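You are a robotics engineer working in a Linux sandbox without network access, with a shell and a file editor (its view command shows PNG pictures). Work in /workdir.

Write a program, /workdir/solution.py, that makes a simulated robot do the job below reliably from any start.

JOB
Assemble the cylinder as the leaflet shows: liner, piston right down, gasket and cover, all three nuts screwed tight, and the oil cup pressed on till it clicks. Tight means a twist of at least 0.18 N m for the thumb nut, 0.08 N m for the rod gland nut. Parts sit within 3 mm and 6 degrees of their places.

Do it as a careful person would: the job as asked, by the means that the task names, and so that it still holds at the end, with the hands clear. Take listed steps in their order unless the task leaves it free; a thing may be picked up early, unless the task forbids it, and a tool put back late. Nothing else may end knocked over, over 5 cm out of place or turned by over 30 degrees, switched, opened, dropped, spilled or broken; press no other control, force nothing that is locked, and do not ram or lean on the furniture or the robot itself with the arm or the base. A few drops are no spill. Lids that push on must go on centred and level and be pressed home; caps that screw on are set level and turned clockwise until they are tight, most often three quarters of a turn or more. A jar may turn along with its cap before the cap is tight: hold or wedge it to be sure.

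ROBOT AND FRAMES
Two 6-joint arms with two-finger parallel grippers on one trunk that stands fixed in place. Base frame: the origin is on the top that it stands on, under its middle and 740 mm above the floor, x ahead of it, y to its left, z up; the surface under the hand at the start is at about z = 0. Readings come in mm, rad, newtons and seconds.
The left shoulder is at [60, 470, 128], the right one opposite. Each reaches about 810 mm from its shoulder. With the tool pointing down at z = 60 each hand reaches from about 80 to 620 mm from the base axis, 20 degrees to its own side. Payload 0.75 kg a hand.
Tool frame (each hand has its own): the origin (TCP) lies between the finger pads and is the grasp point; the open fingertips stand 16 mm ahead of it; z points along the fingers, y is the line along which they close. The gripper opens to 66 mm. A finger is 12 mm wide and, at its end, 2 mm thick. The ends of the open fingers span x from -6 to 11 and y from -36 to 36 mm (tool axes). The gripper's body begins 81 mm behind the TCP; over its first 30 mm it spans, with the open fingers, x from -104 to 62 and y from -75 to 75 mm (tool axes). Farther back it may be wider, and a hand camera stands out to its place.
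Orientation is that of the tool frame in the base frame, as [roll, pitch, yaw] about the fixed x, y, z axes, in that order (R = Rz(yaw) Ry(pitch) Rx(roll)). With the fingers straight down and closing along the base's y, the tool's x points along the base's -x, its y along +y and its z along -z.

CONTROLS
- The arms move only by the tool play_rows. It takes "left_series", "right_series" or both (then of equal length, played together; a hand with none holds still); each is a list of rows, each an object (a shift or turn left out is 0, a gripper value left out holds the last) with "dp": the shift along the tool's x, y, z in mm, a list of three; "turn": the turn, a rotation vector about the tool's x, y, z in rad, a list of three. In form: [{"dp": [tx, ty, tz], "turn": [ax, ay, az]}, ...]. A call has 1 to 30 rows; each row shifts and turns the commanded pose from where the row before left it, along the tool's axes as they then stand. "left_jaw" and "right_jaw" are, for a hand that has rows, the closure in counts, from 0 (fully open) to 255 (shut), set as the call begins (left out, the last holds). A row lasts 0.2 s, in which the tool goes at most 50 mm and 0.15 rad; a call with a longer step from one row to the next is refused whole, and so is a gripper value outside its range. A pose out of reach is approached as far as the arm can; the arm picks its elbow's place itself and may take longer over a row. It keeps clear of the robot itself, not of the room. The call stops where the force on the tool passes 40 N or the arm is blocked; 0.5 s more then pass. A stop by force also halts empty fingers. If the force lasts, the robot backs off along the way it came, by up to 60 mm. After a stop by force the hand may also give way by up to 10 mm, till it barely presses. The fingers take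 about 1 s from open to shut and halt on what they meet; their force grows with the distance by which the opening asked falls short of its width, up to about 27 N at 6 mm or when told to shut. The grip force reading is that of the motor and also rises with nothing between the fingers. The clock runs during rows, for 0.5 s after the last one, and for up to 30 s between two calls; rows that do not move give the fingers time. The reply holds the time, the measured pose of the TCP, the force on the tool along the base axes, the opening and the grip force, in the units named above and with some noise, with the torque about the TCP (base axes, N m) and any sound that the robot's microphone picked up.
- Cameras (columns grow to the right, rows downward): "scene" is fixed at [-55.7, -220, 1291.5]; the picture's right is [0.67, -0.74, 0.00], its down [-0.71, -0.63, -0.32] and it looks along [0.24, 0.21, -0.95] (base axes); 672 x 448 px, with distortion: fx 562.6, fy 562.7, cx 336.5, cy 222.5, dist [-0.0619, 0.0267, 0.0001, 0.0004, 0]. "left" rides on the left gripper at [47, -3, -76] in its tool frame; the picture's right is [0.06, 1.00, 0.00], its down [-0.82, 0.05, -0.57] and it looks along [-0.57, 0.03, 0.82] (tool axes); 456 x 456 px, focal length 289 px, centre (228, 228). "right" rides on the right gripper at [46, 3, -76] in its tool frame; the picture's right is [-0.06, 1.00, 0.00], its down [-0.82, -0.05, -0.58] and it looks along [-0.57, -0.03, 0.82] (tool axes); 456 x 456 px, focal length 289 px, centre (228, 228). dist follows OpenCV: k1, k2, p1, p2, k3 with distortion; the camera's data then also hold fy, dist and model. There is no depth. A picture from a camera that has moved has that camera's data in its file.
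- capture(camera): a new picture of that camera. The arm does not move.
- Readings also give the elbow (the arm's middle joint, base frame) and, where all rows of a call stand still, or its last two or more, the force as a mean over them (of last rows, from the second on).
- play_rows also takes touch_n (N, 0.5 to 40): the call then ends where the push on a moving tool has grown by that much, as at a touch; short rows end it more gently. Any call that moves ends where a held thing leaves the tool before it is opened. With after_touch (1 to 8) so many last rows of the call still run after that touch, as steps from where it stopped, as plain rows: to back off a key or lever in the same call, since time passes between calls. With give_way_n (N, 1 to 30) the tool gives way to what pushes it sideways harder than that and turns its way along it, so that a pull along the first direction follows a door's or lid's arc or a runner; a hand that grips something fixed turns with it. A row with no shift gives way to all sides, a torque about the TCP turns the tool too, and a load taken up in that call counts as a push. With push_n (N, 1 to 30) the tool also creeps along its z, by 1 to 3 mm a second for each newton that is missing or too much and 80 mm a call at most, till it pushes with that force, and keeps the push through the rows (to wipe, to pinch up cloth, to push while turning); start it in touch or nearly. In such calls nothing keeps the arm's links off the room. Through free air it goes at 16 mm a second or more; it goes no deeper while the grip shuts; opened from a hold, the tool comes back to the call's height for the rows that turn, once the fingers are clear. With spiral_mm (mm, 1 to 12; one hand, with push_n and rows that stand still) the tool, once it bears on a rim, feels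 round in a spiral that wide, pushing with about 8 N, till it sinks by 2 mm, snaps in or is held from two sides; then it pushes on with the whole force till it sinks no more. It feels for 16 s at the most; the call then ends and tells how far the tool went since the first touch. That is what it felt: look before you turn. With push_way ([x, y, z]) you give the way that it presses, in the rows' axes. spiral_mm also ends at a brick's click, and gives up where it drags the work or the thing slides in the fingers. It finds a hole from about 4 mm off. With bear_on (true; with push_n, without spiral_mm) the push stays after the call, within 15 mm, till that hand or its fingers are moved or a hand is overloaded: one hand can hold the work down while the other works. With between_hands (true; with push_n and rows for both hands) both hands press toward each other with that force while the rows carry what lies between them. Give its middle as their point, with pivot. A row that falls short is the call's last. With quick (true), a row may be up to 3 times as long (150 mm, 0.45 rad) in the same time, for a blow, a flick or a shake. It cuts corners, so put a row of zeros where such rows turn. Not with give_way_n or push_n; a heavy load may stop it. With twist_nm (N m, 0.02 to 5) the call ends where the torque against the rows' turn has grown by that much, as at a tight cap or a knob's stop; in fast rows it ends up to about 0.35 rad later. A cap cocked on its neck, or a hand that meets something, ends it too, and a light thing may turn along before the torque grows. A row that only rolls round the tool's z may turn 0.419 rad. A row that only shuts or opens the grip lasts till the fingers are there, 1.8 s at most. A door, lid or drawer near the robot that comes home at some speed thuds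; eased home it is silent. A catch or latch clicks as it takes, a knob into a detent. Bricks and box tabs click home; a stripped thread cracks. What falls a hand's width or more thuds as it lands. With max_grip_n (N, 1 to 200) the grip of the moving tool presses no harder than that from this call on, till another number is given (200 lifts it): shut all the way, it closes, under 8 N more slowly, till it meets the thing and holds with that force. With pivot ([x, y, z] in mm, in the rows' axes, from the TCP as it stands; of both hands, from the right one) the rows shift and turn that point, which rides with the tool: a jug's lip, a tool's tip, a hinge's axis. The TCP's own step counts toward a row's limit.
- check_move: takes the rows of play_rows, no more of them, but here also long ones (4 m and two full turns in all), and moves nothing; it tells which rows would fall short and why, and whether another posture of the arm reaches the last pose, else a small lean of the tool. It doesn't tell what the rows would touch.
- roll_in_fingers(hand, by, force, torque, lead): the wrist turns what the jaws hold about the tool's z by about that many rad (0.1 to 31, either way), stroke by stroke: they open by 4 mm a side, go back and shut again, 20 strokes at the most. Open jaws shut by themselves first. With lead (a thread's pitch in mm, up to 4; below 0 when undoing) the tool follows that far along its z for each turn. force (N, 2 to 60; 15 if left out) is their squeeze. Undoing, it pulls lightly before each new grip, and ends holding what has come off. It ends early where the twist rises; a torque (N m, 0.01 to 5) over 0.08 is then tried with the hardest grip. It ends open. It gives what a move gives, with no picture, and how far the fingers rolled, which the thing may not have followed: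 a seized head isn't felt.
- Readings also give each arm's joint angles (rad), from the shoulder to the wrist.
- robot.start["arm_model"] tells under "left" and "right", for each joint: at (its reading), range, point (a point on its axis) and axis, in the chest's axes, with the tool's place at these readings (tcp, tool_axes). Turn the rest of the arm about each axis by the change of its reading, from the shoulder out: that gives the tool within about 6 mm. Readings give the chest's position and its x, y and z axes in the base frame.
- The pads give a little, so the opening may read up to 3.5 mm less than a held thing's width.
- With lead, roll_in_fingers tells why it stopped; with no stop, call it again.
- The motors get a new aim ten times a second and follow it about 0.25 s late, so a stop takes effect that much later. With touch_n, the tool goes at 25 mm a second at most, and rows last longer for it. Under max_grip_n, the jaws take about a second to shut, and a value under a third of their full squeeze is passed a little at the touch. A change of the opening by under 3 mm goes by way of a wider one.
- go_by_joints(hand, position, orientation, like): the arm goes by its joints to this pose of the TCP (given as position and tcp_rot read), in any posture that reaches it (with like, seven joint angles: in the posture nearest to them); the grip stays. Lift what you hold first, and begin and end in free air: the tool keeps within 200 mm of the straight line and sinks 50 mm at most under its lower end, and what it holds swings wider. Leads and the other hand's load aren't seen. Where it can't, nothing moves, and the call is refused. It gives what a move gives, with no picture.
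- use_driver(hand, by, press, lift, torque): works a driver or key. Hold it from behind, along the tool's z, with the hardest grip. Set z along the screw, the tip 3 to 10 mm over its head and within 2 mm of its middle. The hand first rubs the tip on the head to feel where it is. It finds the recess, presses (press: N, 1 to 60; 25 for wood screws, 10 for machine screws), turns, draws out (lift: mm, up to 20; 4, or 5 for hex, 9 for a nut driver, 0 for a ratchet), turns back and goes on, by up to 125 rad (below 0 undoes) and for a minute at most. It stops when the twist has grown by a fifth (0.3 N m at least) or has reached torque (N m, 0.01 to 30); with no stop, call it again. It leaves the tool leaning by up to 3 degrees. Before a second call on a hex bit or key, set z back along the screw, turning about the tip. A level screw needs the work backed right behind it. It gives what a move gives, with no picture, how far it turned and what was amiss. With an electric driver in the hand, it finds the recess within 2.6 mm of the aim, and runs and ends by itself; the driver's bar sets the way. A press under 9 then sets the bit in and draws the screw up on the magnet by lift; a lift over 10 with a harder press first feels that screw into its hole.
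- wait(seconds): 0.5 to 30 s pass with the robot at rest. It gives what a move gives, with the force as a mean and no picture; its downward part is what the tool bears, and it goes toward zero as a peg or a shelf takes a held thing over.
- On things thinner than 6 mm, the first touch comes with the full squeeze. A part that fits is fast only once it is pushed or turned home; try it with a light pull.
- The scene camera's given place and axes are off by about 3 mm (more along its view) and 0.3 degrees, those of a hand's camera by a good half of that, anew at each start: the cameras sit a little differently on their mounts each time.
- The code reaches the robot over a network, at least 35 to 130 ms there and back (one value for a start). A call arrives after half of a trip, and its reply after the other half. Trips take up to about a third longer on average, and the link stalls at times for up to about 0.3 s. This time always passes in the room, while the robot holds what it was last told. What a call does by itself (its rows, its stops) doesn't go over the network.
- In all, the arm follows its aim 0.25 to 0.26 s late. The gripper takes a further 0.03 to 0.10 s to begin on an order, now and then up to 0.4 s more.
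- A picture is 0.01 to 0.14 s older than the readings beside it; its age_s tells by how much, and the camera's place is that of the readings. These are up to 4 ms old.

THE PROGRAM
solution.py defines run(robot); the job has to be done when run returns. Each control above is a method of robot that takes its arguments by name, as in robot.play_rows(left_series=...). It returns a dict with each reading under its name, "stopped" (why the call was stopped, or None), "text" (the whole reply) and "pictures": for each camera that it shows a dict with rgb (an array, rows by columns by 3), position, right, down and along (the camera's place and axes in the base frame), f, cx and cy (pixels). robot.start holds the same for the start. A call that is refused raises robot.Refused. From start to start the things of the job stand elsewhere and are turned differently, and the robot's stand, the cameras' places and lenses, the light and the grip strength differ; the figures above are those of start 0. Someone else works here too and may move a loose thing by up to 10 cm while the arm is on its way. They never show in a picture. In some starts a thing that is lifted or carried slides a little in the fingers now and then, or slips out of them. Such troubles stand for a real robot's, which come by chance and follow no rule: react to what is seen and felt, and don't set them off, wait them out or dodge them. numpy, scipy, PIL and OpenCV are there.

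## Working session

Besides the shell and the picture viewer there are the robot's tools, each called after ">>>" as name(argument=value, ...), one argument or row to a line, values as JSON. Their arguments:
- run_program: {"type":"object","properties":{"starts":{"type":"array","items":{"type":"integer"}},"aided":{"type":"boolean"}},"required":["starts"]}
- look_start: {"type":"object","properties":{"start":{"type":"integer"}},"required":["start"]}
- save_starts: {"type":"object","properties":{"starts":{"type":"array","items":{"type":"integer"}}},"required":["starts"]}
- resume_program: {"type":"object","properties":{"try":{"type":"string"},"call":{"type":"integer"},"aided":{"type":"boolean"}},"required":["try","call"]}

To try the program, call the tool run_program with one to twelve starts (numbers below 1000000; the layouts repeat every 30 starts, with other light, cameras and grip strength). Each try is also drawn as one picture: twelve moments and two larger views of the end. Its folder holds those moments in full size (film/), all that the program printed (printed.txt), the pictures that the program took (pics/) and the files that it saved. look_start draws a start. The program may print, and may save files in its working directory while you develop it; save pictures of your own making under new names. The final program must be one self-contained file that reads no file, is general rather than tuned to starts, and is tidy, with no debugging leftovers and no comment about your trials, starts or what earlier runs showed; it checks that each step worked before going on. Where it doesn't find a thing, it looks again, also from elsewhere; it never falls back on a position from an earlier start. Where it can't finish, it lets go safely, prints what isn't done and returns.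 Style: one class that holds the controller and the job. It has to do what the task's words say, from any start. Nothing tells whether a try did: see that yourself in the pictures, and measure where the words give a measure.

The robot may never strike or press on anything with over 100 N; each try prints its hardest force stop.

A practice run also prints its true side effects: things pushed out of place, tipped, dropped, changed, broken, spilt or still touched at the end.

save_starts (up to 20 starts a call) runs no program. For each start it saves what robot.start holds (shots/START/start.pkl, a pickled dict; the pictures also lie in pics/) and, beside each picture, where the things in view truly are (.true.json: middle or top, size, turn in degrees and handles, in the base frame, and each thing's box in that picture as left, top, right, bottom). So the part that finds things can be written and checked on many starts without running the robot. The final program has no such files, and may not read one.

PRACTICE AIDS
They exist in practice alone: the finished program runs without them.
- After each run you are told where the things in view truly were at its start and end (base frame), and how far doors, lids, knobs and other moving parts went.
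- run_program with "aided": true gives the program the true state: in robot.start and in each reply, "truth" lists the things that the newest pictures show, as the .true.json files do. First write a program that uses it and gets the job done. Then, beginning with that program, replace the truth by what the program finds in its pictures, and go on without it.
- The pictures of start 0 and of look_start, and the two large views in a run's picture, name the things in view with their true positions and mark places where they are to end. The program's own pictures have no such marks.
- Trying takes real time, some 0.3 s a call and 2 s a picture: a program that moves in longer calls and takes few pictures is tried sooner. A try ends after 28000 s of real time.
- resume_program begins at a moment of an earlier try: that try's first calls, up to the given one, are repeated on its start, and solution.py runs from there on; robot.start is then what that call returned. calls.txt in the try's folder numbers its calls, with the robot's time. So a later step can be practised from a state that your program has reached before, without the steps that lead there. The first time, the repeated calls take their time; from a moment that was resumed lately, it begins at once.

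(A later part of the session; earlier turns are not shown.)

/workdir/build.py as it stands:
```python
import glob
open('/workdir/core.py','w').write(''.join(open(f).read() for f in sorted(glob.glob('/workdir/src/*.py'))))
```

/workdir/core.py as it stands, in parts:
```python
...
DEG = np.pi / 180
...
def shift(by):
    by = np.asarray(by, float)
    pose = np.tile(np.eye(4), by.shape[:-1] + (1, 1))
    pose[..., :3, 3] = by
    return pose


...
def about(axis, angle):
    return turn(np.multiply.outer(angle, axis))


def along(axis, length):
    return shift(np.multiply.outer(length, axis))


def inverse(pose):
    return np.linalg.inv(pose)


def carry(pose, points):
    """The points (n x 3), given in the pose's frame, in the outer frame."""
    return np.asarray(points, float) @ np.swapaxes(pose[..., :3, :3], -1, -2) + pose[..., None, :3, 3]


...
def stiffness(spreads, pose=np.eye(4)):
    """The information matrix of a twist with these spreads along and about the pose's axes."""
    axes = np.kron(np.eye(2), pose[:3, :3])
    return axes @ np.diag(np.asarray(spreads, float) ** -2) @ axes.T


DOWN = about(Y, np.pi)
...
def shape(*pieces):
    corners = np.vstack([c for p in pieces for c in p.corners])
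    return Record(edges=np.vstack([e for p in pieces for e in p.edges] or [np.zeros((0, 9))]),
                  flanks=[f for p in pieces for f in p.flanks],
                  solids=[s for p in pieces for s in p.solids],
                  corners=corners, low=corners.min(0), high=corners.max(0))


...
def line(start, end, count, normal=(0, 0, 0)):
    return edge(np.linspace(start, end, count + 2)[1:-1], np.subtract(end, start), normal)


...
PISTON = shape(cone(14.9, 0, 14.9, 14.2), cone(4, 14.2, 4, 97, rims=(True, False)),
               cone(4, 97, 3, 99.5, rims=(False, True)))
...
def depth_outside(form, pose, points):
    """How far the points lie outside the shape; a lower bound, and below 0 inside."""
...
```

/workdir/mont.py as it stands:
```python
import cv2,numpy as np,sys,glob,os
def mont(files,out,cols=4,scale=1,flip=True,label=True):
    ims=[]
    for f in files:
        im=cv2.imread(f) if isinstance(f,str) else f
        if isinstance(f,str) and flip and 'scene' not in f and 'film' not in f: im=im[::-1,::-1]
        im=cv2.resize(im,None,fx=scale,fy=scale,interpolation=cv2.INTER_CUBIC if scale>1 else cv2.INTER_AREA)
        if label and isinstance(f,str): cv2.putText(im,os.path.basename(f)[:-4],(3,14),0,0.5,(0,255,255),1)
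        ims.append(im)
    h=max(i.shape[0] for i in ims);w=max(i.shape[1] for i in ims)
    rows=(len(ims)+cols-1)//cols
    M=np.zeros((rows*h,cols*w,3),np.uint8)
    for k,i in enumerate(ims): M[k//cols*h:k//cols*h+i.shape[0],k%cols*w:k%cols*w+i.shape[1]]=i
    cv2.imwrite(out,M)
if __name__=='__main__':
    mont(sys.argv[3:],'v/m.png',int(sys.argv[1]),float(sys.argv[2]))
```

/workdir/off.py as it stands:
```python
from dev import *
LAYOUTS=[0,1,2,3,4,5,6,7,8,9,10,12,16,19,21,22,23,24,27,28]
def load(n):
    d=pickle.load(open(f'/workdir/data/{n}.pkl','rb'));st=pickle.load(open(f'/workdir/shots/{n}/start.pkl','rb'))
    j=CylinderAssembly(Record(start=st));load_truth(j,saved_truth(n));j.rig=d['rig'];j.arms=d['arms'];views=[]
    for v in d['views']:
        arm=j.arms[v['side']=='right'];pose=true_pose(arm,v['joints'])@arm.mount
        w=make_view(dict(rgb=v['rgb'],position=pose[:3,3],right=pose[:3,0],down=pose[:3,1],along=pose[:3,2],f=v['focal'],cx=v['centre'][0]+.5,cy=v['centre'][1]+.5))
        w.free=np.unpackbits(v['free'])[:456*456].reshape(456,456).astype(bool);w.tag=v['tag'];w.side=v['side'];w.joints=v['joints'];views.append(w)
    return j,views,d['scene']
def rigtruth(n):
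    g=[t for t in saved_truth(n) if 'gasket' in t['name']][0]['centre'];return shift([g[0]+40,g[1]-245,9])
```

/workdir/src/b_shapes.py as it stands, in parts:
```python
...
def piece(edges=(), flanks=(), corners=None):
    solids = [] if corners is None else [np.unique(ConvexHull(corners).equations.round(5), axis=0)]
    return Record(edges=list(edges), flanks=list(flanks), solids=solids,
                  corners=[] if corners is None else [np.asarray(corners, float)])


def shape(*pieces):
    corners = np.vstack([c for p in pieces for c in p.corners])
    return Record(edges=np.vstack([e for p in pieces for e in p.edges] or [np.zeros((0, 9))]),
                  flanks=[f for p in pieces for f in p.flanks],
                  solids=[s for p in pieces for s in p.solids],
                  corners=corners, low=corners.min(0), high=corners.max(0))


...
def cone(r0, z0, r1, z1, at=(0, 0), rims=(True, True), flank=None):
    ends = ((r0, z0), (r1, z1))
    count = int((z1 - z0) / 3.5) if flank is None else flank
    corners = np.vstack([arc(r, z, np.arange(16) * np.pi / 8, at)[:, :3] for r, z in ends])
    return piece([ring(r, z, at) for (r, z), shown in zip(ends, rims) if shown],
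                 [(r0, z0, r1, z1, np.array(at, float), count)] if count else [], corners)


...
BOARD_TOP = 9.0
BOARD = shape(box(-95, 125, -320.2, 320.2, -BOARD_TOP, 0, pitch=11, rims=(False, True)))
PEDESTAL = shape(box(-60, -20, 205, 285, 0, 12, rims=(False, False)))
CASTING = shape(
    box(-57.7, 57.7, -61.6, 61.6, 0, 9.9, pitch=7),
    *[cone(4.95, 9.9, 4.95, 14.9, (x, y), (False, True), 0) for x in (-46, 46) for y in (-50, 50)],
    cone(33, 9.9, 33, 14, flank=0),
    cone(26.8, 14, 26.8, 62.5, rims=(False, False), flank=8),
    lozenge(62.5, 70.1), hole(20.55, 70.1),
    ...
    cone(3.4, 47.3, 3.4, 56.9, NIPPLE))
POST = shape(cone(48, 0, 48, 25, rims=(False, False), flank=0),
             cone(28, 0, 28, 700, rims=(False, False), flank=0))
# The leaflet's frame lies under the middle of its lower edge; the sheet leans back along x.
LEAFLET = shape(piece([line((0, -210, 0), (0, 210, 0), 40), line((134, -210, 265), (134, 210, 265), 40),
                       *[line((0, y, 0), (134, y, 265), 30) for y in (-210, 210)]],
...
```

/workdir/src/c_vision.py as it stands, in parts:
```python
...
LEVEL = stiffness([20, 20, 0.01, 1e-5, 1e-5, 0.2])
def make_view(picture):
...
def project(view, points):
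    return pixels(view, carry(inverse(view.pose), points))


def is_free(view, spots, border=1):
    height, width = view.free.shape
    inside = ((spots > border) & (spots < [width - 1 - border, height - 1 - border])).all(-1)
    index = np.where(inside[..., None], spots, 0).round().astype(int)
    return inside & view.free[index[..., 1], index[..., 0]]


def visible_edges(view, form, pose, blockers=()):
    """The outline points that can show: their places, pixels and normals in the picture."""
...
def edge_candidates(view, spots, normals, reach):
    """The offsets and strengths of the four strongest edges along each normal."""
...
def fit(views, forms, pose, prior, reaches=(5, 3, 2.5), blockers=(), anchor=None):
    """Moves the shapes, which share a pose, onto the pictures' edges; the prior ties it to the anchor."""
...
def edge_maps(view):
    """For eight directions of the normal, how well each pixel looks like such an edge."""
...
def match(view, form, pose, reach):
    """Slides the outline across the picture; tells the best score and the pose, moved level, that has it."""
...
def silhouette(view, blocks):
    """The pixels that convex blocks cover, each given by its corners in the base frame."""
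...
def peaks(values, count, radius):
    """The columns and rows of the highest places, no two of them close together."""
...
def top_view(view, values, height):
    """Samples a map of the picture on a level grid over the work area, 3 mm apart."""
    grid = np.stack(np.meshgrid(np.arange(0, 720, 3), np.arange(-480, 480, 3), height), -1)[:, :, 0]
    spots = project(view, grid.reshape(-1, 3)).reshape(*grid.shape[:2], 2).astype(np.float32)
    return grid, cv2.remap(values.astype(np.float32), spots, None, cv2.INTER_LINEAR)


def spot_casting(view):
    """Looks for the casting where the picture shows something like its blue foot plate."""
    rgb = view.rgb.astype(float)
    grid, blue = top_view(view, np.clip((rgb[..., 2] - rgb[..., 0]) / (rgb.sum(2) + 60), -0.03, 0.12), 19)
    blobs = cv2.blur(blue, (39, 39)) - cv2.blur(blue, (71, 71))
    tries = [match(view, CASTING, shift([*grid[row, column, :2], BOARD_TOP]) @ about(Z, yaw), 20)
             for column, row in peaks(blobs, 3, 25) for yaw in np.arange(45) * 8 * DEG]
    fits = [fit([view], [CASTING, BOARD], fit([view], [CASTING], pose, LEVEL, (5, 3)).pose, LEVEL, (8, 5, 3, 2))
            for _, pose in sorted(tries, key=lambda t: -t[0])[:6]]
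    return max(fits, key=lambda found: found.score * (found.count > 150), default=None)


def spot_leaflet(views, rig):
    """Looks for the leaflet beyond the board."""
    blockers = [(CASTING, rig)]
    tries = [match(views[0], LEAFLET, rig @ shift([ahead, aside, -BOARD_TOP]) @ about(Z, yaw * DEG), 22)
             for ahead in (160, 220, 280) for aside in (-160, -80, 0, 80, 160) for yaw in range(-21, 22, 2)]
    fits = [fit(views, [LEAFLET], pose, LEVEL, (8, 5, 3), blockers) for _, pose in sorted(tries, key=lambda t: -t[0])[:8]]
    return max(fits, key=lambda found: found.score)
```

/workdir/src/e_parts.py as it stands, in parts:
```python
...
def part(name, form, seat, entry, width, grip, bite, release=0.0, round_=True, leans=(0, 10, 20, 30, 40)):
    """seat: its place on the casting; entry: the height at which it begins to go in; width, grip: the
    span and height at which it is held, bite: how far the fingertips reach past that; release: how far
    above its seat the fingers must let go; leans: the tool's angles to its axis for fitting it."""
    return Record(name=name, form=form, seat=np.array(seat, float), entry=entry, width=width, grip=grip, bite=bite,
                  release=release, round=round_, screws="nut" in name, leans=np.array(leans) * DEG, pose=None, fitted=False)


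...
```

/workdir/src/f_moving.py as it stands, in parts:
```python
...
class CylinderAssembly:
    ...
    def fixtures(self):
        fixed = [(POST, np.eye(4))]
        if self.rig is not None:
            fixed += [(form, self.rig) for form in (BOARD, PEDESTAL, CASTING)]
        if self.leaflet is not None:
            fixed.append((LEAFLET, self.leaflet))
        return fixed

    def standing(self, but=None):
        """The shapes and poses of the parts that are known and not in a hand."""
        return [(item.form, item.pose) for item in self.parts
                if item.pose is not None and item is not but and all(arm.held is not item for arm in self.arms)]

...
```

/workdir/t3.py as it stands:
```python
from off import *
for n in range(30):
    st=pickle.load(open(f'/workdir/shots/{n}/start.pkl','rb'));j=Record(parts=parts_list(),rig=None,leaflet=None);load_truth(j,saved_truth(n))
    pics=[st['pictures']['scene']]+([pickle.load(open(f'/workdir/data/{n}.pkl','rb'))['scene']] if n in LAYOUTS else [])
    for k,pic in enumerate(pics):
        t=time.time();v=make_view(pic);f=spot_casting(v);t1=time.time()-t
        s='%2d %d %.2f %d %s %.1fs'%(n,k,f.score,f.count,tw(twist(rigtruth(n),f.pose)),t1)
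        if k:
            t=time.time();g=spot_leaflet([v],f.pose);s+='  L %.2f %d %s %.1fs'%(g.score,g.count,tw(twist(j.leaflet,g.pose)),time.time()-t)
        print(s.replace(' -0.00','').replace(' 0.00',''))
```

View /workdir/v/m.png

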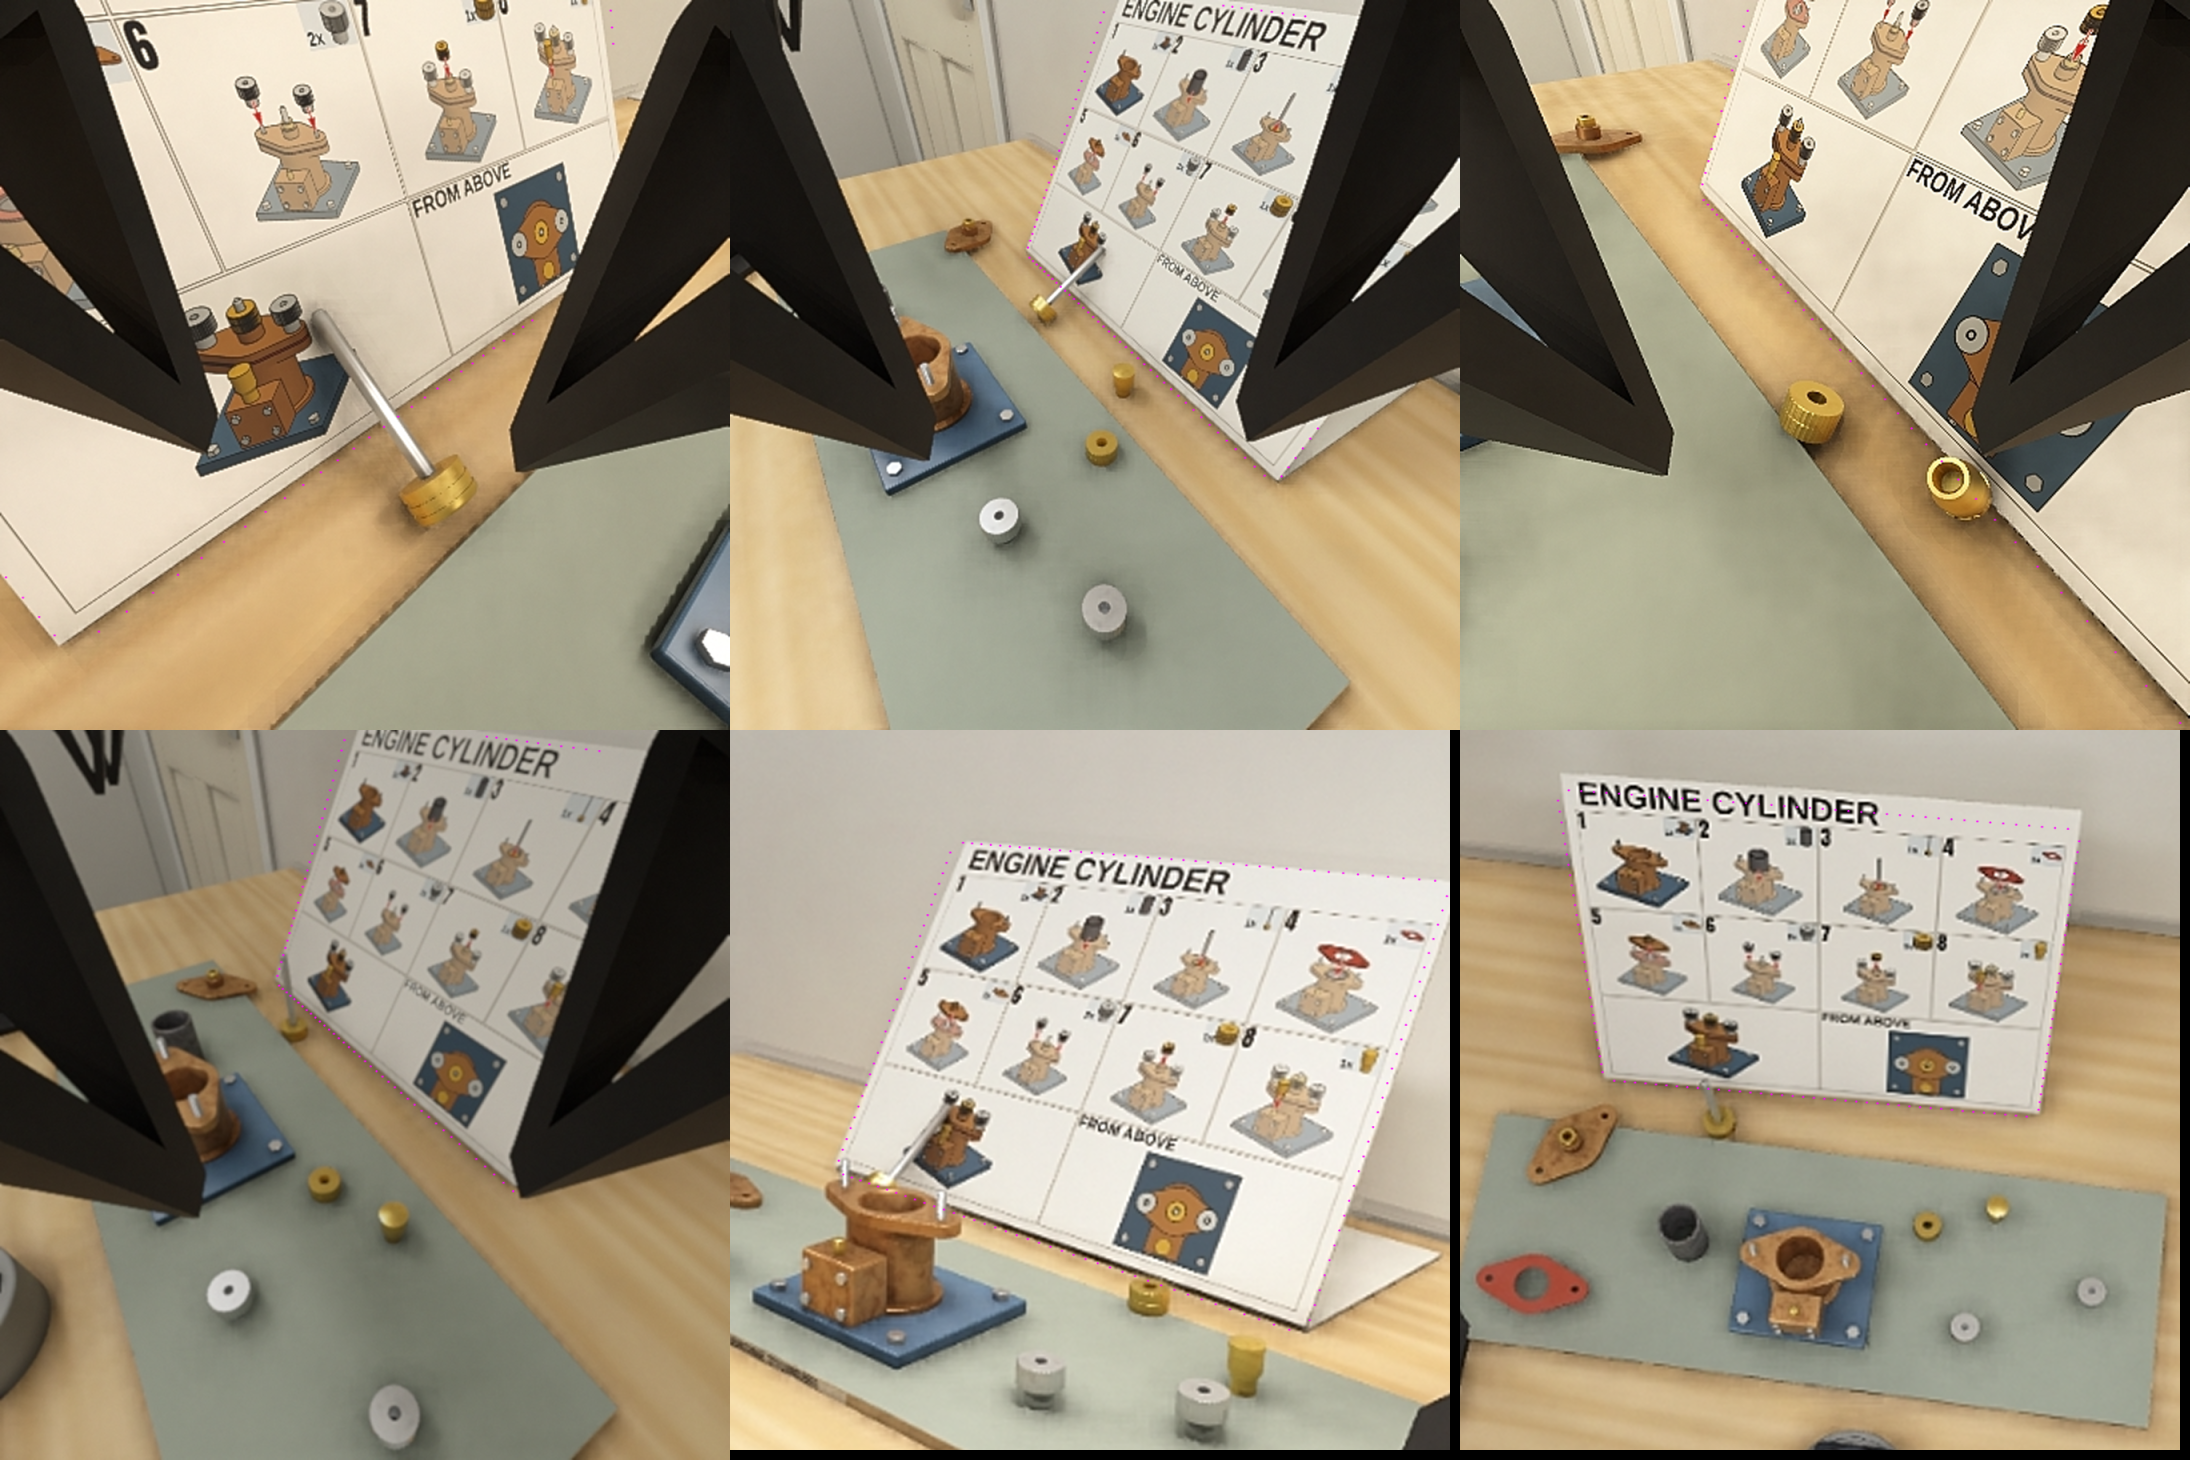

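```bash
cd /workdir && cat > t5.py <<'E'
from off import *
from scipy.optimize import minimize
data=[]
for n in (0,1,2,3,9,21,23,28):
    j,views,sc=load(n);v=make_view(sc);f=fit([v],[CASTING,BOARD],j.rig,stiffness([8,8,8,.01,.01,.01]),(8,5,3,2));v.pose=j.rig@inverse(f.pose)@v.pose
    for w in views+[v]: edge_maps(w);w.dummy=0
    data.append((j.leaflet,views+[v]))
def model(p,parts=(0,1,2)):
    x0,z0,x1,z1,w=p
    e=[[line((x0,-w,z0),(x0,w,z0),40)],[line((x1,-w,z1),(x1,w,z1),40)],[line((x0,y,z0),(x1,y,z1),30) for y in(-w,w)]]
    return shape(Record(edges=[l for k in parts for l in e[k]],flanks=[],solids=[],corners=[np.zeros((1,3))]))
def score(p,parts=(0,1,2)):
    m=model(p,parts);s=0;n=0
    for pose,views in data:
        for v in views:
            _,sp,no=visible_edges(v,m,pose)
            if len(sp):
                o,st=edge_candidates(v,sp,no,3);s+=(np.minimum(st,15)*np.exp(-.5*(o/1.0)**2)).max(1).sum();n+=len(sp)
    return s/n
best=None
for x1 in (134,140,146,152,158):
    print(x1,[round(score((0,3,x1,z1,210),(1,)),1) for z1 in range(256,274,2)])
for x0 in (-2,0,2,4):
    print(x0,[round(score((x0,z0,150,264,210),(0,)),1) for z0 in range(0,7)])
r=minimize(lambda p:-score(p),[0,3,150,263,210],method='Nelder-Mead',options=dict(initial_simplex=np.array([0,3,150,263,210])+np.vstack([np.zeros(5),2*np.eye(5)]),maxfev=120));print(r.x,r.fun)
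E
python3 t5.py
```

```text
134 [np.float64(4.5), np.float64(4.6), np.float64(5.5), np.float64(6.8), np.float64(3.6), np.float64(3.9), np.float64(6.5), np.float64(3.7), np.float64(3.8)]
140 [np.float64(4.1), np.float64(5.1), np.float64(5.8), np.float64(6.5), np.float64(3.1), np.float64(5.2), np.float64(7.7), np.float64(4.5), np.float64(2.7)]
146 [np.float64(4.6), np.float64(5.6), np.float64(8.2), np.float64(4.8), np.float64(3.1), np.float64(7.3), np.float64(6.1), np.float64(5.3), np.float64(6.5)]
152 [np.float64(5.7), np.float64(5.5), np.float64(6.8), np.float64(4.1), np.float64(6.7), np.float64(11.0), np.float64(4.8), np.float64(1.7), np.float64(0.7)]
158 [np.float64(6.9), np.float64(8.7), np.float64(6.0), np.float64(2.9), np.float64(4.3), np.float64(5.2), np.float64(2.1), np.float64(0.8), np.float64(0.4)]
-2 [np.float64(4.2), np.float64(4.8), np.float64(5.8), np.float64(6.9), np.float64(7.2), np.float64(7.2), np.float64(8.1)]
0 [np.float64(6.1), np.float64(7.4), np.float64(8.6), np.float64(9.0), np.float64(9.5), np.float64(11.7), np.float64(13.5)]
2 [np.float64(9.9), np.float64(10.8), np.float64(10.8), np.float64(11.7), np.float64(13.1), np.float64(12.2), np.float64(9.4)]
4 [np.float64(10.7), np.float64(10.5), np.float64(11.2), np.float64(10.7), np.float64(8.4), np.float64(5.6), np.float64(3.6)]
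[  0.49   5.76 150.52 266.2  210.46] -13.391425412974955
```

```bash
cd /workdir && python3 - <<'E'
p='src/b_shapes.py';s=open(p).read()
a=s.index("LEAFLET = shape(");b=s.index("LINER = ")
s=s[:a]+'''LEAFLET = shape(piece([*[line((x, -210.4, z), (x, 210.4, z), 40) for x, z in ((0.5, 5.8), (150.5, 266))],
                       *[line((0.5, y, 5.8), (150.5, y, 266), 30) for y in (-210.4, 210.4)]],
                      corners=[(x, y, z) for y in (-210.4, 210.4) for x, z in ((1, 0), (0.5, 5.8), (150.5, 266), (193, 0))]))

'''+s[b:]
open(p,'w').write(s)
p='src/c_vision.py';s=open(p).read()
a=s.index("def spot_casting(");b=s.index("def spot_leaflet(")
s=s[:a]+'''def spot_casting(view):
    """Looks for the casting where the picture shows something like its blue foot plate."""
    rgb = view.rgb.astype(np.float32)
    blue = (rgb[..., 2] - rgb[..., 0]) / (rgb.sum(2) + 60)
    grid, blue = top_view(view, np.clip(blue - np.percentile(blue, 75) - 0.05, 0, 0.1), 19)
    best = Record(score=0.0)
    for column, row in peaks(cv2.GaussianBlur(blue, (0, 0), 14), 5, 30):
        tries = [match(view, CASTING, shift([*grid[row, column, :2], BOARD_TOP]) @ about(Z, yaw), 30)
                 for yaw in np.arange(45) * 8 * DEG]
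        for _, pose in sorted(tries, key=lambda t: -t[0])[:3]:
            found = fit([view], [CASTING, BOARD], fit([view], [CASTING], pose, LEVEL, (5, 3)).pose, LEVEL, (8, 5, 3, 2))
            if found.count > 150 and found.score > best.score:
                best = found
        if best.score > 0.7:
            break
    return best


'''+s[b:]
open(p,'w').write(s)
E
python3 build.py; python3 t3.py | awk '{printf "%s%s", $0, (NR%2?"   ||   ":"\n")}'
```

```text
 0 0 0.77 530 [-1.15 3.33 | -0.02] 1.2s   ||    0 1 0.82 529 [-0.97 3.35 | -0.06] 1.2s  L 0.91 140 [-1.12 3.06 | -0.68] 0.9s
 1 0 0.82 525 [-2.20 -0.74 | 0.29] 1.2s   ||    1 1 0.82 525 [-2.24 -0.72 | 0.29] 1.2s  L 0.92 125 [-2.33 0.35 | 0.43] 0.8s
 2 0 0.74 530 [0.89 1.97 | 0.34] 1.1s   ||    2 1 0.80 530 [0.85 1.99 | 0.32] 1.2s  L 0.89 125 [-1.19 3.04 | 0.06] 0.8s
 3 0 0.84 512 [-6.44 -6.77 | 0.14] 1.1s   ||    3 1 0.84 512 [-6.42 -6.83 | 0.14] 1.2s  L 0.86 140 [-10.79 -6.27 | -0.99] 0.9s
 4 0 0.71 526 [-1.25 -2.26 | -0.05] 1.2s   ||    4 1 0.81 526 [-1.37 -2.52 | -0.06] 1.2s  L 0.74 125 [-4.35 -1.69 | 0.04] 0.9s
 5 0 0.82 531 [2.05 -1.15 | 0.23] 1.2s   ||    5 1 0.82 531 [1.95 -1.20 | 0.25] 1.1s  L 0.92 140 [1.95 -1.48 | 0.55] 0.8s
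 6 0 0.78 533 [1.70 -5.34 | 0.41] 1.0s   ||    6 1 0.81 533 [1.61 -5.23 | 0.38] 1.1s  L 0.85 95 [0.65 -3.62 | 0.30] 0.7s
 7 0 0.81 533 [2.79 0.66 | -0.20] 1.2s   ||    7 1 0.81 533 [2.87 0.63 | -0.21] 1.2s  L 0.92 140 [2.47 -0.54 | 0.15] 0.9s
 8 0 0.79 526 [-3.77 3.58 | -0.07] 1.2s   ||    8 1 0.84 526 [-3.85 3.39 | -0.12] 1.2s  L 0.92 140 [-3.88 3.96 | -0.61] 0.9s
 9 0 0.80 533 [-3.03 -2.23 | 0.13] 1.2s   ||    9 1 0.80 533 [-3.01 -2.27 | 0.11] 1.2s  L 0.92 124 [-3.40 -2.12 | 0.27] 0.8s
10 0 0.82 517 [-1.39 -0.45 | -0.05] 1.1s   ||   10 1 0.82 517 [-1.43 -0.45 | -0.04] 1.1s  L 0.90 108 [-2.60 0.76 | -0.34] 0.8s
11 0 0.77 521 [10.58 3.51 | 0.20] 1.2s   ||   12 0 0.82 538 [-2.92 -1.03 | 0.01] 1.2s
12 1 0.82 538 [-2.86 -1.03 | -0.03] 1.1s  L 0.91 114 [-3.61 -0.96 | -0.14] 0.8s   ||   13 0 0.83 538 [-7.54 -0.97 | -0.02] 1.2s
14 0 0.82 537 [-4.30 6.82 | 0.09] 1.2s   ||   15 0 0.83 531 [-7.06 7.88 | 0.12] 1.2s
16 0 0.79 502 [-8.14 -4.01 | 0.28] 1.2s   ||   16 1 0.81 502 [-8.14 -3.97 | 0.25] 1.1s  L 0.78 136 [-10.43 -3.39 | -0.12] 1.0s
17 0 0.84 533 [4.63 1.46 | -0.10] 1.2s   ||   18 0 0.81 507 [-2.46 6.92 | 0.53] 1.2s
19 0 0.83 516 [7.12 2.86 | -0.06] 1.2s   ||   19 1 0.83 516 [7.14 2.91 | -0.07] 1.3s  L 0.91 140 [6.94 3.10 | -0.08] 0.9s
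20 0 0.83 508 [-2.20 3.64 | -0.19] 1.1s   ||   21 0 0.77 494 [-7.78 -3.49 | -0.11] 1.2s
21 1 0.77 494 [-7.77 -3.37 | -0.13] 1.2s  L 0.71 139 [-9.83 -3.17 | -0.83] 0.8s   ||   22 0 0.79 498 [-8.05 3.50 | 0.23] 1.1s
22 1 0.79 498 [-8.02 3.53 | 0.21] 1.3s  L 0.79 136 [-13.07 10.54 | -1.95] 0.9s   ||   23 0 0.81 505 [0.03 2.72 | -0.19] 1.2s
23 1 0.81 505 [0.03 2.72 | -0.22] 1.2s  L 0.92 87 [-0.90 2.38 | -0.15] 0.8s   ||   24 0 0.81 508 [0.83 -0.28 | -0.07] 1.2s
24 1 0.81 508 [0.82 -0.27 | -0.06] 1.2s  L 0.90 140 [3.16 0.22 | 0.04] 0.9s   ||   25 0 0.82 538 [0.31 4.05 | 0.03] 1.2s
26 0 0.81 530 [5.05 0.56 | 0.10] 1.1s   ||   27 0 0.80 523 [0.92 -2.90 | -0.04] 1.2s
27 1 0.79 523 [0.92 -2.77 | -0.17] 1.2s  L 0.87 140 [-1.40 -3.36 | -0.09] 0.9s   ||   28 0 0.82 533 [0.99 6.37 | 0.03] 1.2s
28 1 0.84 533 [1.03 6.38 | 0.04] 1.2s  L 0.92 119 [1.78 6.09 | -0.10] 0.9s   ||   29 0 0.79 531 [-6.25 -1.31 | -0.32] 1.2s
```

```bash
cd /workdir && python3 - <<'E'
p='src/b_shapes.py';s=open(p).read()
s=s.replace("""    corners = np.vstack([c for p in pieces for c in p.corners])
""","""    blocks = [c for p in pieces for c in p.corners]
""").replace("corners=corners, low=corners.min(0), high=corners.max(0))","blocks=blocks, low=np.vstack(blocks).min(0), high=np.vstack(blocks).max(0))")
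s=s.replace("""POST = shape(cone(48, 0, 48, 25, rims=(False, False), flank=0),
             cone(28, 0, 28, 700, rims=(False, False), flank=0))""","""POST = shape(cone(48, 0, 48, 70), cone(28, 0, 28, 700))
ARM_BASE = shape(cone(108, 0, 108, 20), cone(60, 0, 60, 110))""")
open(p,'w').write(s)
p='src/f_moving.py';s=open(p).read()
s=s.replace("fixed = [(POST, np.eye(4))]","fixed = [(POST, np.eye(4))] + [(ARM_BASE, shift(arm.shoulder * [1, 1, 0])) for arm in self.arms]")
open(p,'w').write(s)
p='src/c_vision.py';s=open(p).read()
s+='''

def clutter(views, known, rig):
    """The places on the table where the pictures show most edges that no known thing accounts for."""
    total, weight = 0, 0.2
    for view in views:
        edge_maps(view)
        rim = silhouette(view, [carry(rig, BOARD.blocks[0])]) > silhouette(
            view, [carry(rig, BOARD.blocks[0] * [0.985, 0.995, 0])])
        covered = rim | silhouette(view, [carry(pose, block) for form, pose in known for block in form.blocks])
        plain = cv2.dilate(covered | ~view.free, np.ones((7, 7))) == 0
        grid, shown = top_view(view, plain, 16)
        shown *= np.exp(-(np.linalg.norm(grid - view.pose[:3, 3], axis=2) / 450) ** 4)
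        total = total + shown * top_view(view, np.clip(view.contrast / 4 - 0.8, 0, 1), 16)[1]
        weight = weight + shown
    heaps = cv2.GaussianBlur(total / weight, (0, 0), 3)
    return grid, heaps
'''
open(p,'w').write(s)
E
python3 build.py; cat > t6.py <<'E'
from off import *
import mont
ims=[]
for n in (4,10,12,21,16,28,5,1):
    j,views,sc=load(n);views=[v for v in views if v.tag=='survey'];t=time.time()
    grid,h=clutter(views,[f for f in j.fixtures() if f[0] not in(BOARD,) and f[0] is not PEDESTAL] if 0 else [f for f in j.fixtures() if f[0] is not BOARD and f[0] is not PEDESTAL],j.rig)
    im=cv2.cvtColor(np.clip(h*600,0,255).astype(np.uint8),cv2.COLOR_GRAY2BGR);im=cv2.resize(im,None,fx=2,fy=2)
    for p in j.parts:
        c=p.truth['centre'];cv2.circle(im,(int(c[0]/1.5),int((c[1]+480)/1.5)),12,(0,255,0))
    for k,(c,r) in enumerate(peaks(h-.03,24,9)): cv2.putText(im,str(k),(2*c-4,2*r+4),0,.35,(0,0,255))
    ims.append(im);print(time.time()-t)
mont.mont(ims,'v/m.png',4,1)
E
python3 t6.py
```

```text
2.9528205394744873
2.2287609577178955
2.304365634918213
2.3230369091033936
2.4200916290283203
2.374950885772705
2.5163683891296387
2.4500277042388916
```

View /workdir/v/m.png

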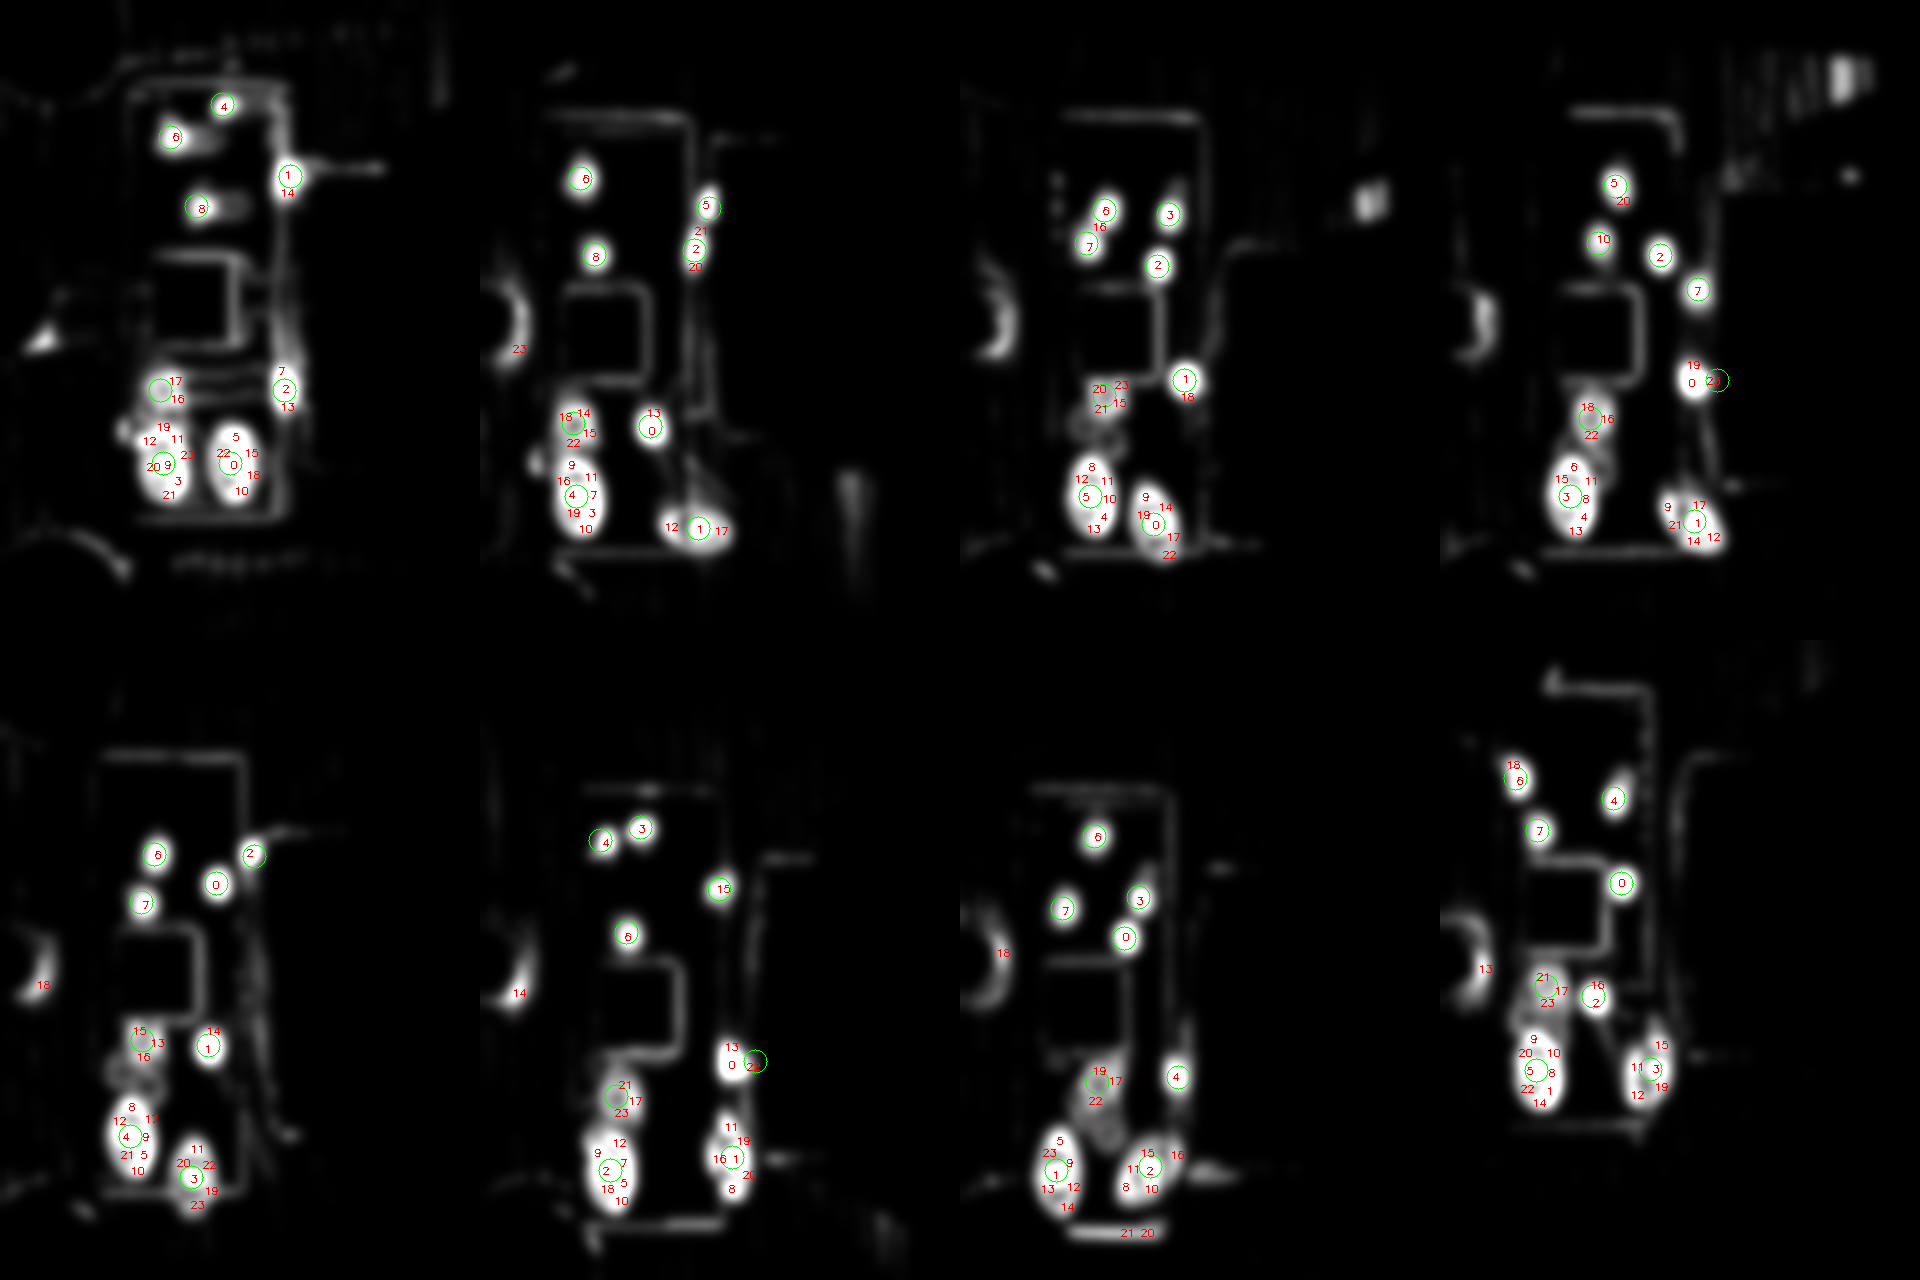

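```bash
cd /workdir && python3 - <<'E'
p='src/c_vision.py';s=open(p).read()
s=s.replace("""    heaps = cv2.GaussianBlur(total / weight, (0, 0), 3)
    return grid, heaps
""","""    heaps = cv2.GaussianBlur(total / weight, (0, 0), 4.5)
    column, row = peaks((heaps - 0.05) * (heaps == cv2.dilate(heaps, np.ones((7, 7)))), count, 8).T
    return grid[row, column]
""").replace("def clutter(views, known, rig):","def clutter(views, known, rig, count):")
s=s.replace("""    grid = np.stack(np.meshgrid(np.arange(0, 720, 3), np.arange(-480, 480, 3), height), -1)[:, :, 0]""","""    grid = np.stack(np.meshgrid(np.arange(0.0, 720, 3), np.arange(-480, 480, 3), height), -1)[:, :, 0]""")
s+='''

def attitudes(item, upright):
    """Turns of a part to try: standing, or else in any other way."""
    if not item.round:
        return about(Z, np.arange(24) * 7.5 * DEG) @ (np.eye(4) if upright else DOWN)
    if upright:
        return np.eye(4)[None]
    index = np.arange(420 if item.form.high[2] > 60 else 130)
    return about(Z, index * np.pi * (3 - np.sqrt(5))) @ about(Y, np.arccos(1 - 2 * (index + 0.5) / len(index)))


def identify(views, item, place, turns, blockers):
    """The best fit of a part that rests about this place, in one of these turns."""
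    ranges = [np.linalg.norm(view.pose[:3, 3] - place) for view in views]
    rooms = [is_free(view, project(view, place + 25 * np.vstack([np.eye(3), -np.eye(3)]))).mean() for view in views]
    views = [views[k] for k in np.argsort(np.divide(ranges, np.add(rooms, 0.01) ** 2)) if rooms[k] > 0.3 and ranges[k] < 520]
    if not views:
        return Record(score=0.0, count=0)
    poses = turns @ along(Z, -item.bulk)
    poses = shift(place) @ along(Z, -carry(poses, np.vstack(item.form.blocks))[..., 2].min(1)) @ poses
    tries = [match(view, item.form, pose, int(np.clip(20 * view.focal / np.linalg.norm(view.pose[:3, 3] - place), 8, 45)))
             for view in views[:2] for pose in poses]
    tries = [pose for score, pose in sorted(tries, key=lambda t: -t[0])[:2 if len(turns) < 50 else 6] if score > 0.2]
    fits = [fit(views, [item.form], pose, stiffness([6, 6, 6, 0.2, 0.2, 0.01 if item.round else 0.2], pose),
                (7, 5, 3, 2.5), blockers) for pose in tries]
    return max(fits, key=lambda found: found.score, default=Record(score=0.0, count=0))
'''
open(p,'w').write(s)
p='src/e_parts.py';s=open(p).read()
s=s.replace("release=release, round=round_,","bulk=7.0 if form is PISTON else form.high[2] / 2, release=release, round=round_,")
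open(p,'w').write(s)
p='src/f_moving.py';s=open(p).read()
s=s.replace("    def standing(self",'''    def ground(self, point):
        """The height of what lies under a point."""
        column = np.c_[np.tile(point[:2], (120, 1)), np.arange(120) + 0.5]
        inside = np.min([depth_outside(form, self.rig, column) for form in (BOARD, PEDESTAL, CASTING)], axis=0) < 0
        return (column[:, 2] + 0.5)[inside].max(initial=0)

    def standing(self''')
open(p,'w').write(s)
E
python3 build.py; cat > t6.py <<'E'
from off import *
for n in map(int,sys.argv[1:]):
    j,views,sc=load(n);views=[v for v in views if v.tag=='survey'];t=time.time()
    known=[f for f in j.fixtures() if f[0] is not BOARD and f[0] is not PEDESTAL]
    seeds=clutter(views,known,j.rig,14);t1=time.time()-t;print('== layout',n)
    for s in seeds:
        s[2]=j.ground(s);d=[np.hypot(*(np.array(p.truth['centre'])-s)[:2]) for p in j.parts];k=np.argmin(d)
        r=[]
        for p in j.parts[:5]+j.parts[6:]:
            f=identify(views,p,s,attitudes(p,True),[(CASTING,j.rig)]);r.append('%s %.2f/%d'%(p.name[:3],f.score,f.count))
        print('%-9s %3d T%-3d'%(j.parts[k].name if d[k]<40 else '-',d[k],j.parts[k].truth['tilt']),' '.join(r))
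    print('%.1f %.1f'%(t1,time.time()-t))
E
python3 t6.py 4 10 21
```

```text
== layout 4
cover       9 T0   lin 0.35/362 pis 0.00/0 gas 0.77/409 cov 0.86/518 thu 0.63/201 gla 0.73/178 oil 0.72/144
piston      3 T0   lin 0.00/0 pis 0.81/414 gas 0.47/510 cov 0.00/0 thu 0.60/298 gla 0.62/281 oil 0.53/242
gland nut   3 T0   lin 0.00/0 pis 0.45/420 gas 0.47/516 cov 0.38/668 thu 0.53/283 gla 0.85/239 oil 0.52/231
gasket     24 T0   lin 0.00/0 pis 0.00/0 gas 0.85/385 cov 0.55/471 thu 0.54/211 gla 0.54/170 oil 0.00/0
-          41 T0   lin 0.32/486 pis 0.00/0 gas 0.37/353 cov 0.40/512 thu 0.46/281 gla 0.45/237 oil 0.32/219
thumb nut   8 T0   lin 0.00/0 pis 0.00/0 gas 0.00/0 cov 0.00/0 thu 0.78/165 gla 0.58/138 oil 0.60/130
thumb nut   8 T0   lin 0.00/0 pis 0.00/0 gas 0.00/0 cov 0.00/0 thu 0.75/398 gla 0.00/0 oil 0.00/0
oil cup     3 T0   lin 0.00/0 pis 0.00/0 gas 0.00/0 cov 0.00/0 thu 0.00/0 gla 0.00/0 oil 0.83/92
liner      15 T0   lin 0.80/765 pis 0.00/0 gas 0.00/0 cov 0.00/0 thu 0.35/515 gla 0.40/446 oil 0.38/390
-         189 T0   lin 0.00/0 pis 0.00/0 gas 0.00/0 cov 0.00/0 thu 0.00/0 gla 0.00/0 oil 0.00/0
-          81 T0   lin 0.00/0 pis 0.00/0 gas 0.00/0 cov 0.00/0 thu 0.00/0 gla 0.00/0 oil 0.00/0
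-         111 T0   lin 0.00/0 pis 0.00/0 gas 0.00/0 cov 0.00/0 thu 0.00/0 gla 0.53/193 oil 0.00/0
-         100 T0   lin 0.00/0 pis 0.30/622 gas 0.00/0 cov 0.00/0 thu 0.00/0 gla 0.61/187 oil 0.00/0
-          90 T0   lin 0.00/0 pis 0.00/0 gas 0.00/0 cov 0.00/0 thu 0.00/0 gla 0.00/0 oil 0.00/0
2.9 13.9
== layout 10
piston      4 T0   lin 0.00/0 pis 0.85/552 gas 0.00/0 cov 0.00/0 thu 0.51/329 gla 0.53/303 oil 0.48/261
gasket      1 T0   lin 0.33/247 pis 0.00/0 gas 0.86/315 cov 0.62/372 thu 0.59/155 gla 0.56/127 oil 0.39/157
cover       6 T8   lin 0.00/0 pis 0.00/0 gas 0.65/227 cov 0.83/304 thu 0.69/125 gla 0.71/119 oil 0.73/87
gland nut   4 T25  lin 0.00/0 pis 0.00/0 gas 0.00/0 cov 0.00/0 thu 0.55/296 gla 0.74/280 oil 0.60/244
thumb nut   5 T0   lin 0.00/0 pis 0.00/0 gas 0.00/0 cov 0.00/0 thu 0.79/183 gla 0.48/163 oil 0.54/144
-          43 T0   lin 0.00/0 pis 0.00/0 gas 0.45/365 cov 0.00/0 thu 0.00/0 gla 0.00/0 oil 0.00/0
oil cup     7 T149 lin 0.42/321 pis 0.54/305 gas 0.36/388 cov 0.46/516 thu 0.70/196 gla 0.64/178 oil 0.72/151
thumb nut   3 T0   lin 0.00/0 pis 0.00/0 gas 0.00/0 cov 0.00/0 thu 0.81/509 gla 0.50/439 oil 0.44/423
liner      14 T0   lin 0.84/687 pis 0.00/0 gas 0.00/0 cov 0.00/0 thu 0.00/0 gla 0.00/0 oil 0.00/0
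liner      16 T0   lin 0.84/646 pis 0.30/422 gas 0.00/0 cov 0.00/0 thu 0.39/372 gla 0.00/0 oil 0.00/0
-          42 T8   lin 0.00/0 pis 0.00/0 gas 0.00/0 cov 0.00/0 thu 0.58/122 gla 0.54/118 oil 0.00/0
-         144 T0   lin 0.00/0 pis 0.00/0 gas 0.00/0 cov 0.00/0 thu 0.00/0 gla 0.00/0 oil 0.00/0
-          75 T0   lin 0.00/0 pis 0.00/0 gas 0.37/274 cov 0.27/442 thu 0.25/212 gla 0.37/126 oil 0.28/177
-         236 T8   lin 0.00/0 pis 0.00/0 gas 0.00/0 cov 0.00/0 thu 0.00/0 gla 0.00/0 oil 0.00/0
2.4 13.0
== layout 21
piston     35 T59  lin 0.42/657 pis 0.48/757 gas 0.00/0 cov 0.00/0 thu 0.50/541 gla 0.64/420 oil 0.54/434
cover       5 T8   lin 0.00/0 pis 0.00/0 gas 0.72/266 cov 0.85/346 thu 0.71/129 gla 0.70/119 oil 0.72/92
gasket      3 T0   lin 0.00/0 pis 0.40/204 gas 0.91/316 cov 0.66/365 thu 0.61/148 gla 0.52/123 oil 0.00/0
gland nut   1 T0   lin 0.00/0 pis 0.40/535 gas 0.00/0 cov 0.00/0 thu 0.60/359 gla 0.89/312 oil 0.41/319
-          40 T0   lin 0.23/362 pis 0.00/0 gas 0.38/331 cov 0.66/365 thu 0.43/167 gla 0.59/123 oil 0.49/135
thumb nut   4 T0   lin 0.00/0 pis 0.00/0 gas 0.00/0 cov 0.00/0 thu 0.77/206 gla 0.64/178 oil 0.48/172
oil cup     1 T0   lin 0.43/789 pis 0.00/0 gas 0.00/0 cov 0.00/0 thu 0.00/0 gla 0.00/0 oil 0.83/439
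thumb nut   5 T0   lin 0.00/0 pis 0.00/0 gas 0.00/0 cov 0.00/0 thu 0.81/371 gla 0.48/322 oil 0.46/315
-          42 T8   lin 0.00/0 pis 0.00/0 gas 0.00/0 cov 0.00/0 thu 0.52/203 gla 0.57/180 oil 0.00/0
liner      15 T0   lin 0.86/626 pis 0.00/0 gas 0.00/0 cov 0.00/0 thu 0.37/410 gla 0.41/376 oil 0.33/335
-         377 T0   lin 0.00/0 pis 0.00/0 gas 0.00/0 cov 0.00/0 thu 0.00/0 gla 0.00/0 oil 0.00/0
-         199 T0   lin 0.45/210 pis 0.00/0 gas 0.00/0 cov 0.00/0 thu 0.00/0 gla 0.00/0 oil 0.00/0
-         128 T0   lin 0.00/0 pis 0.00/0 gas 0.00/0 cov 0.00/0 thu 0.27/91 gla 0.39/74 oil 0.00/0
-         125 T0   lin 0.24/687 pis 0.00/0 gas 0.00/0 cov 0.00/0 thu 0.00/0 gla 0.00/0 oil 0.00/0
2.4 13.6
```

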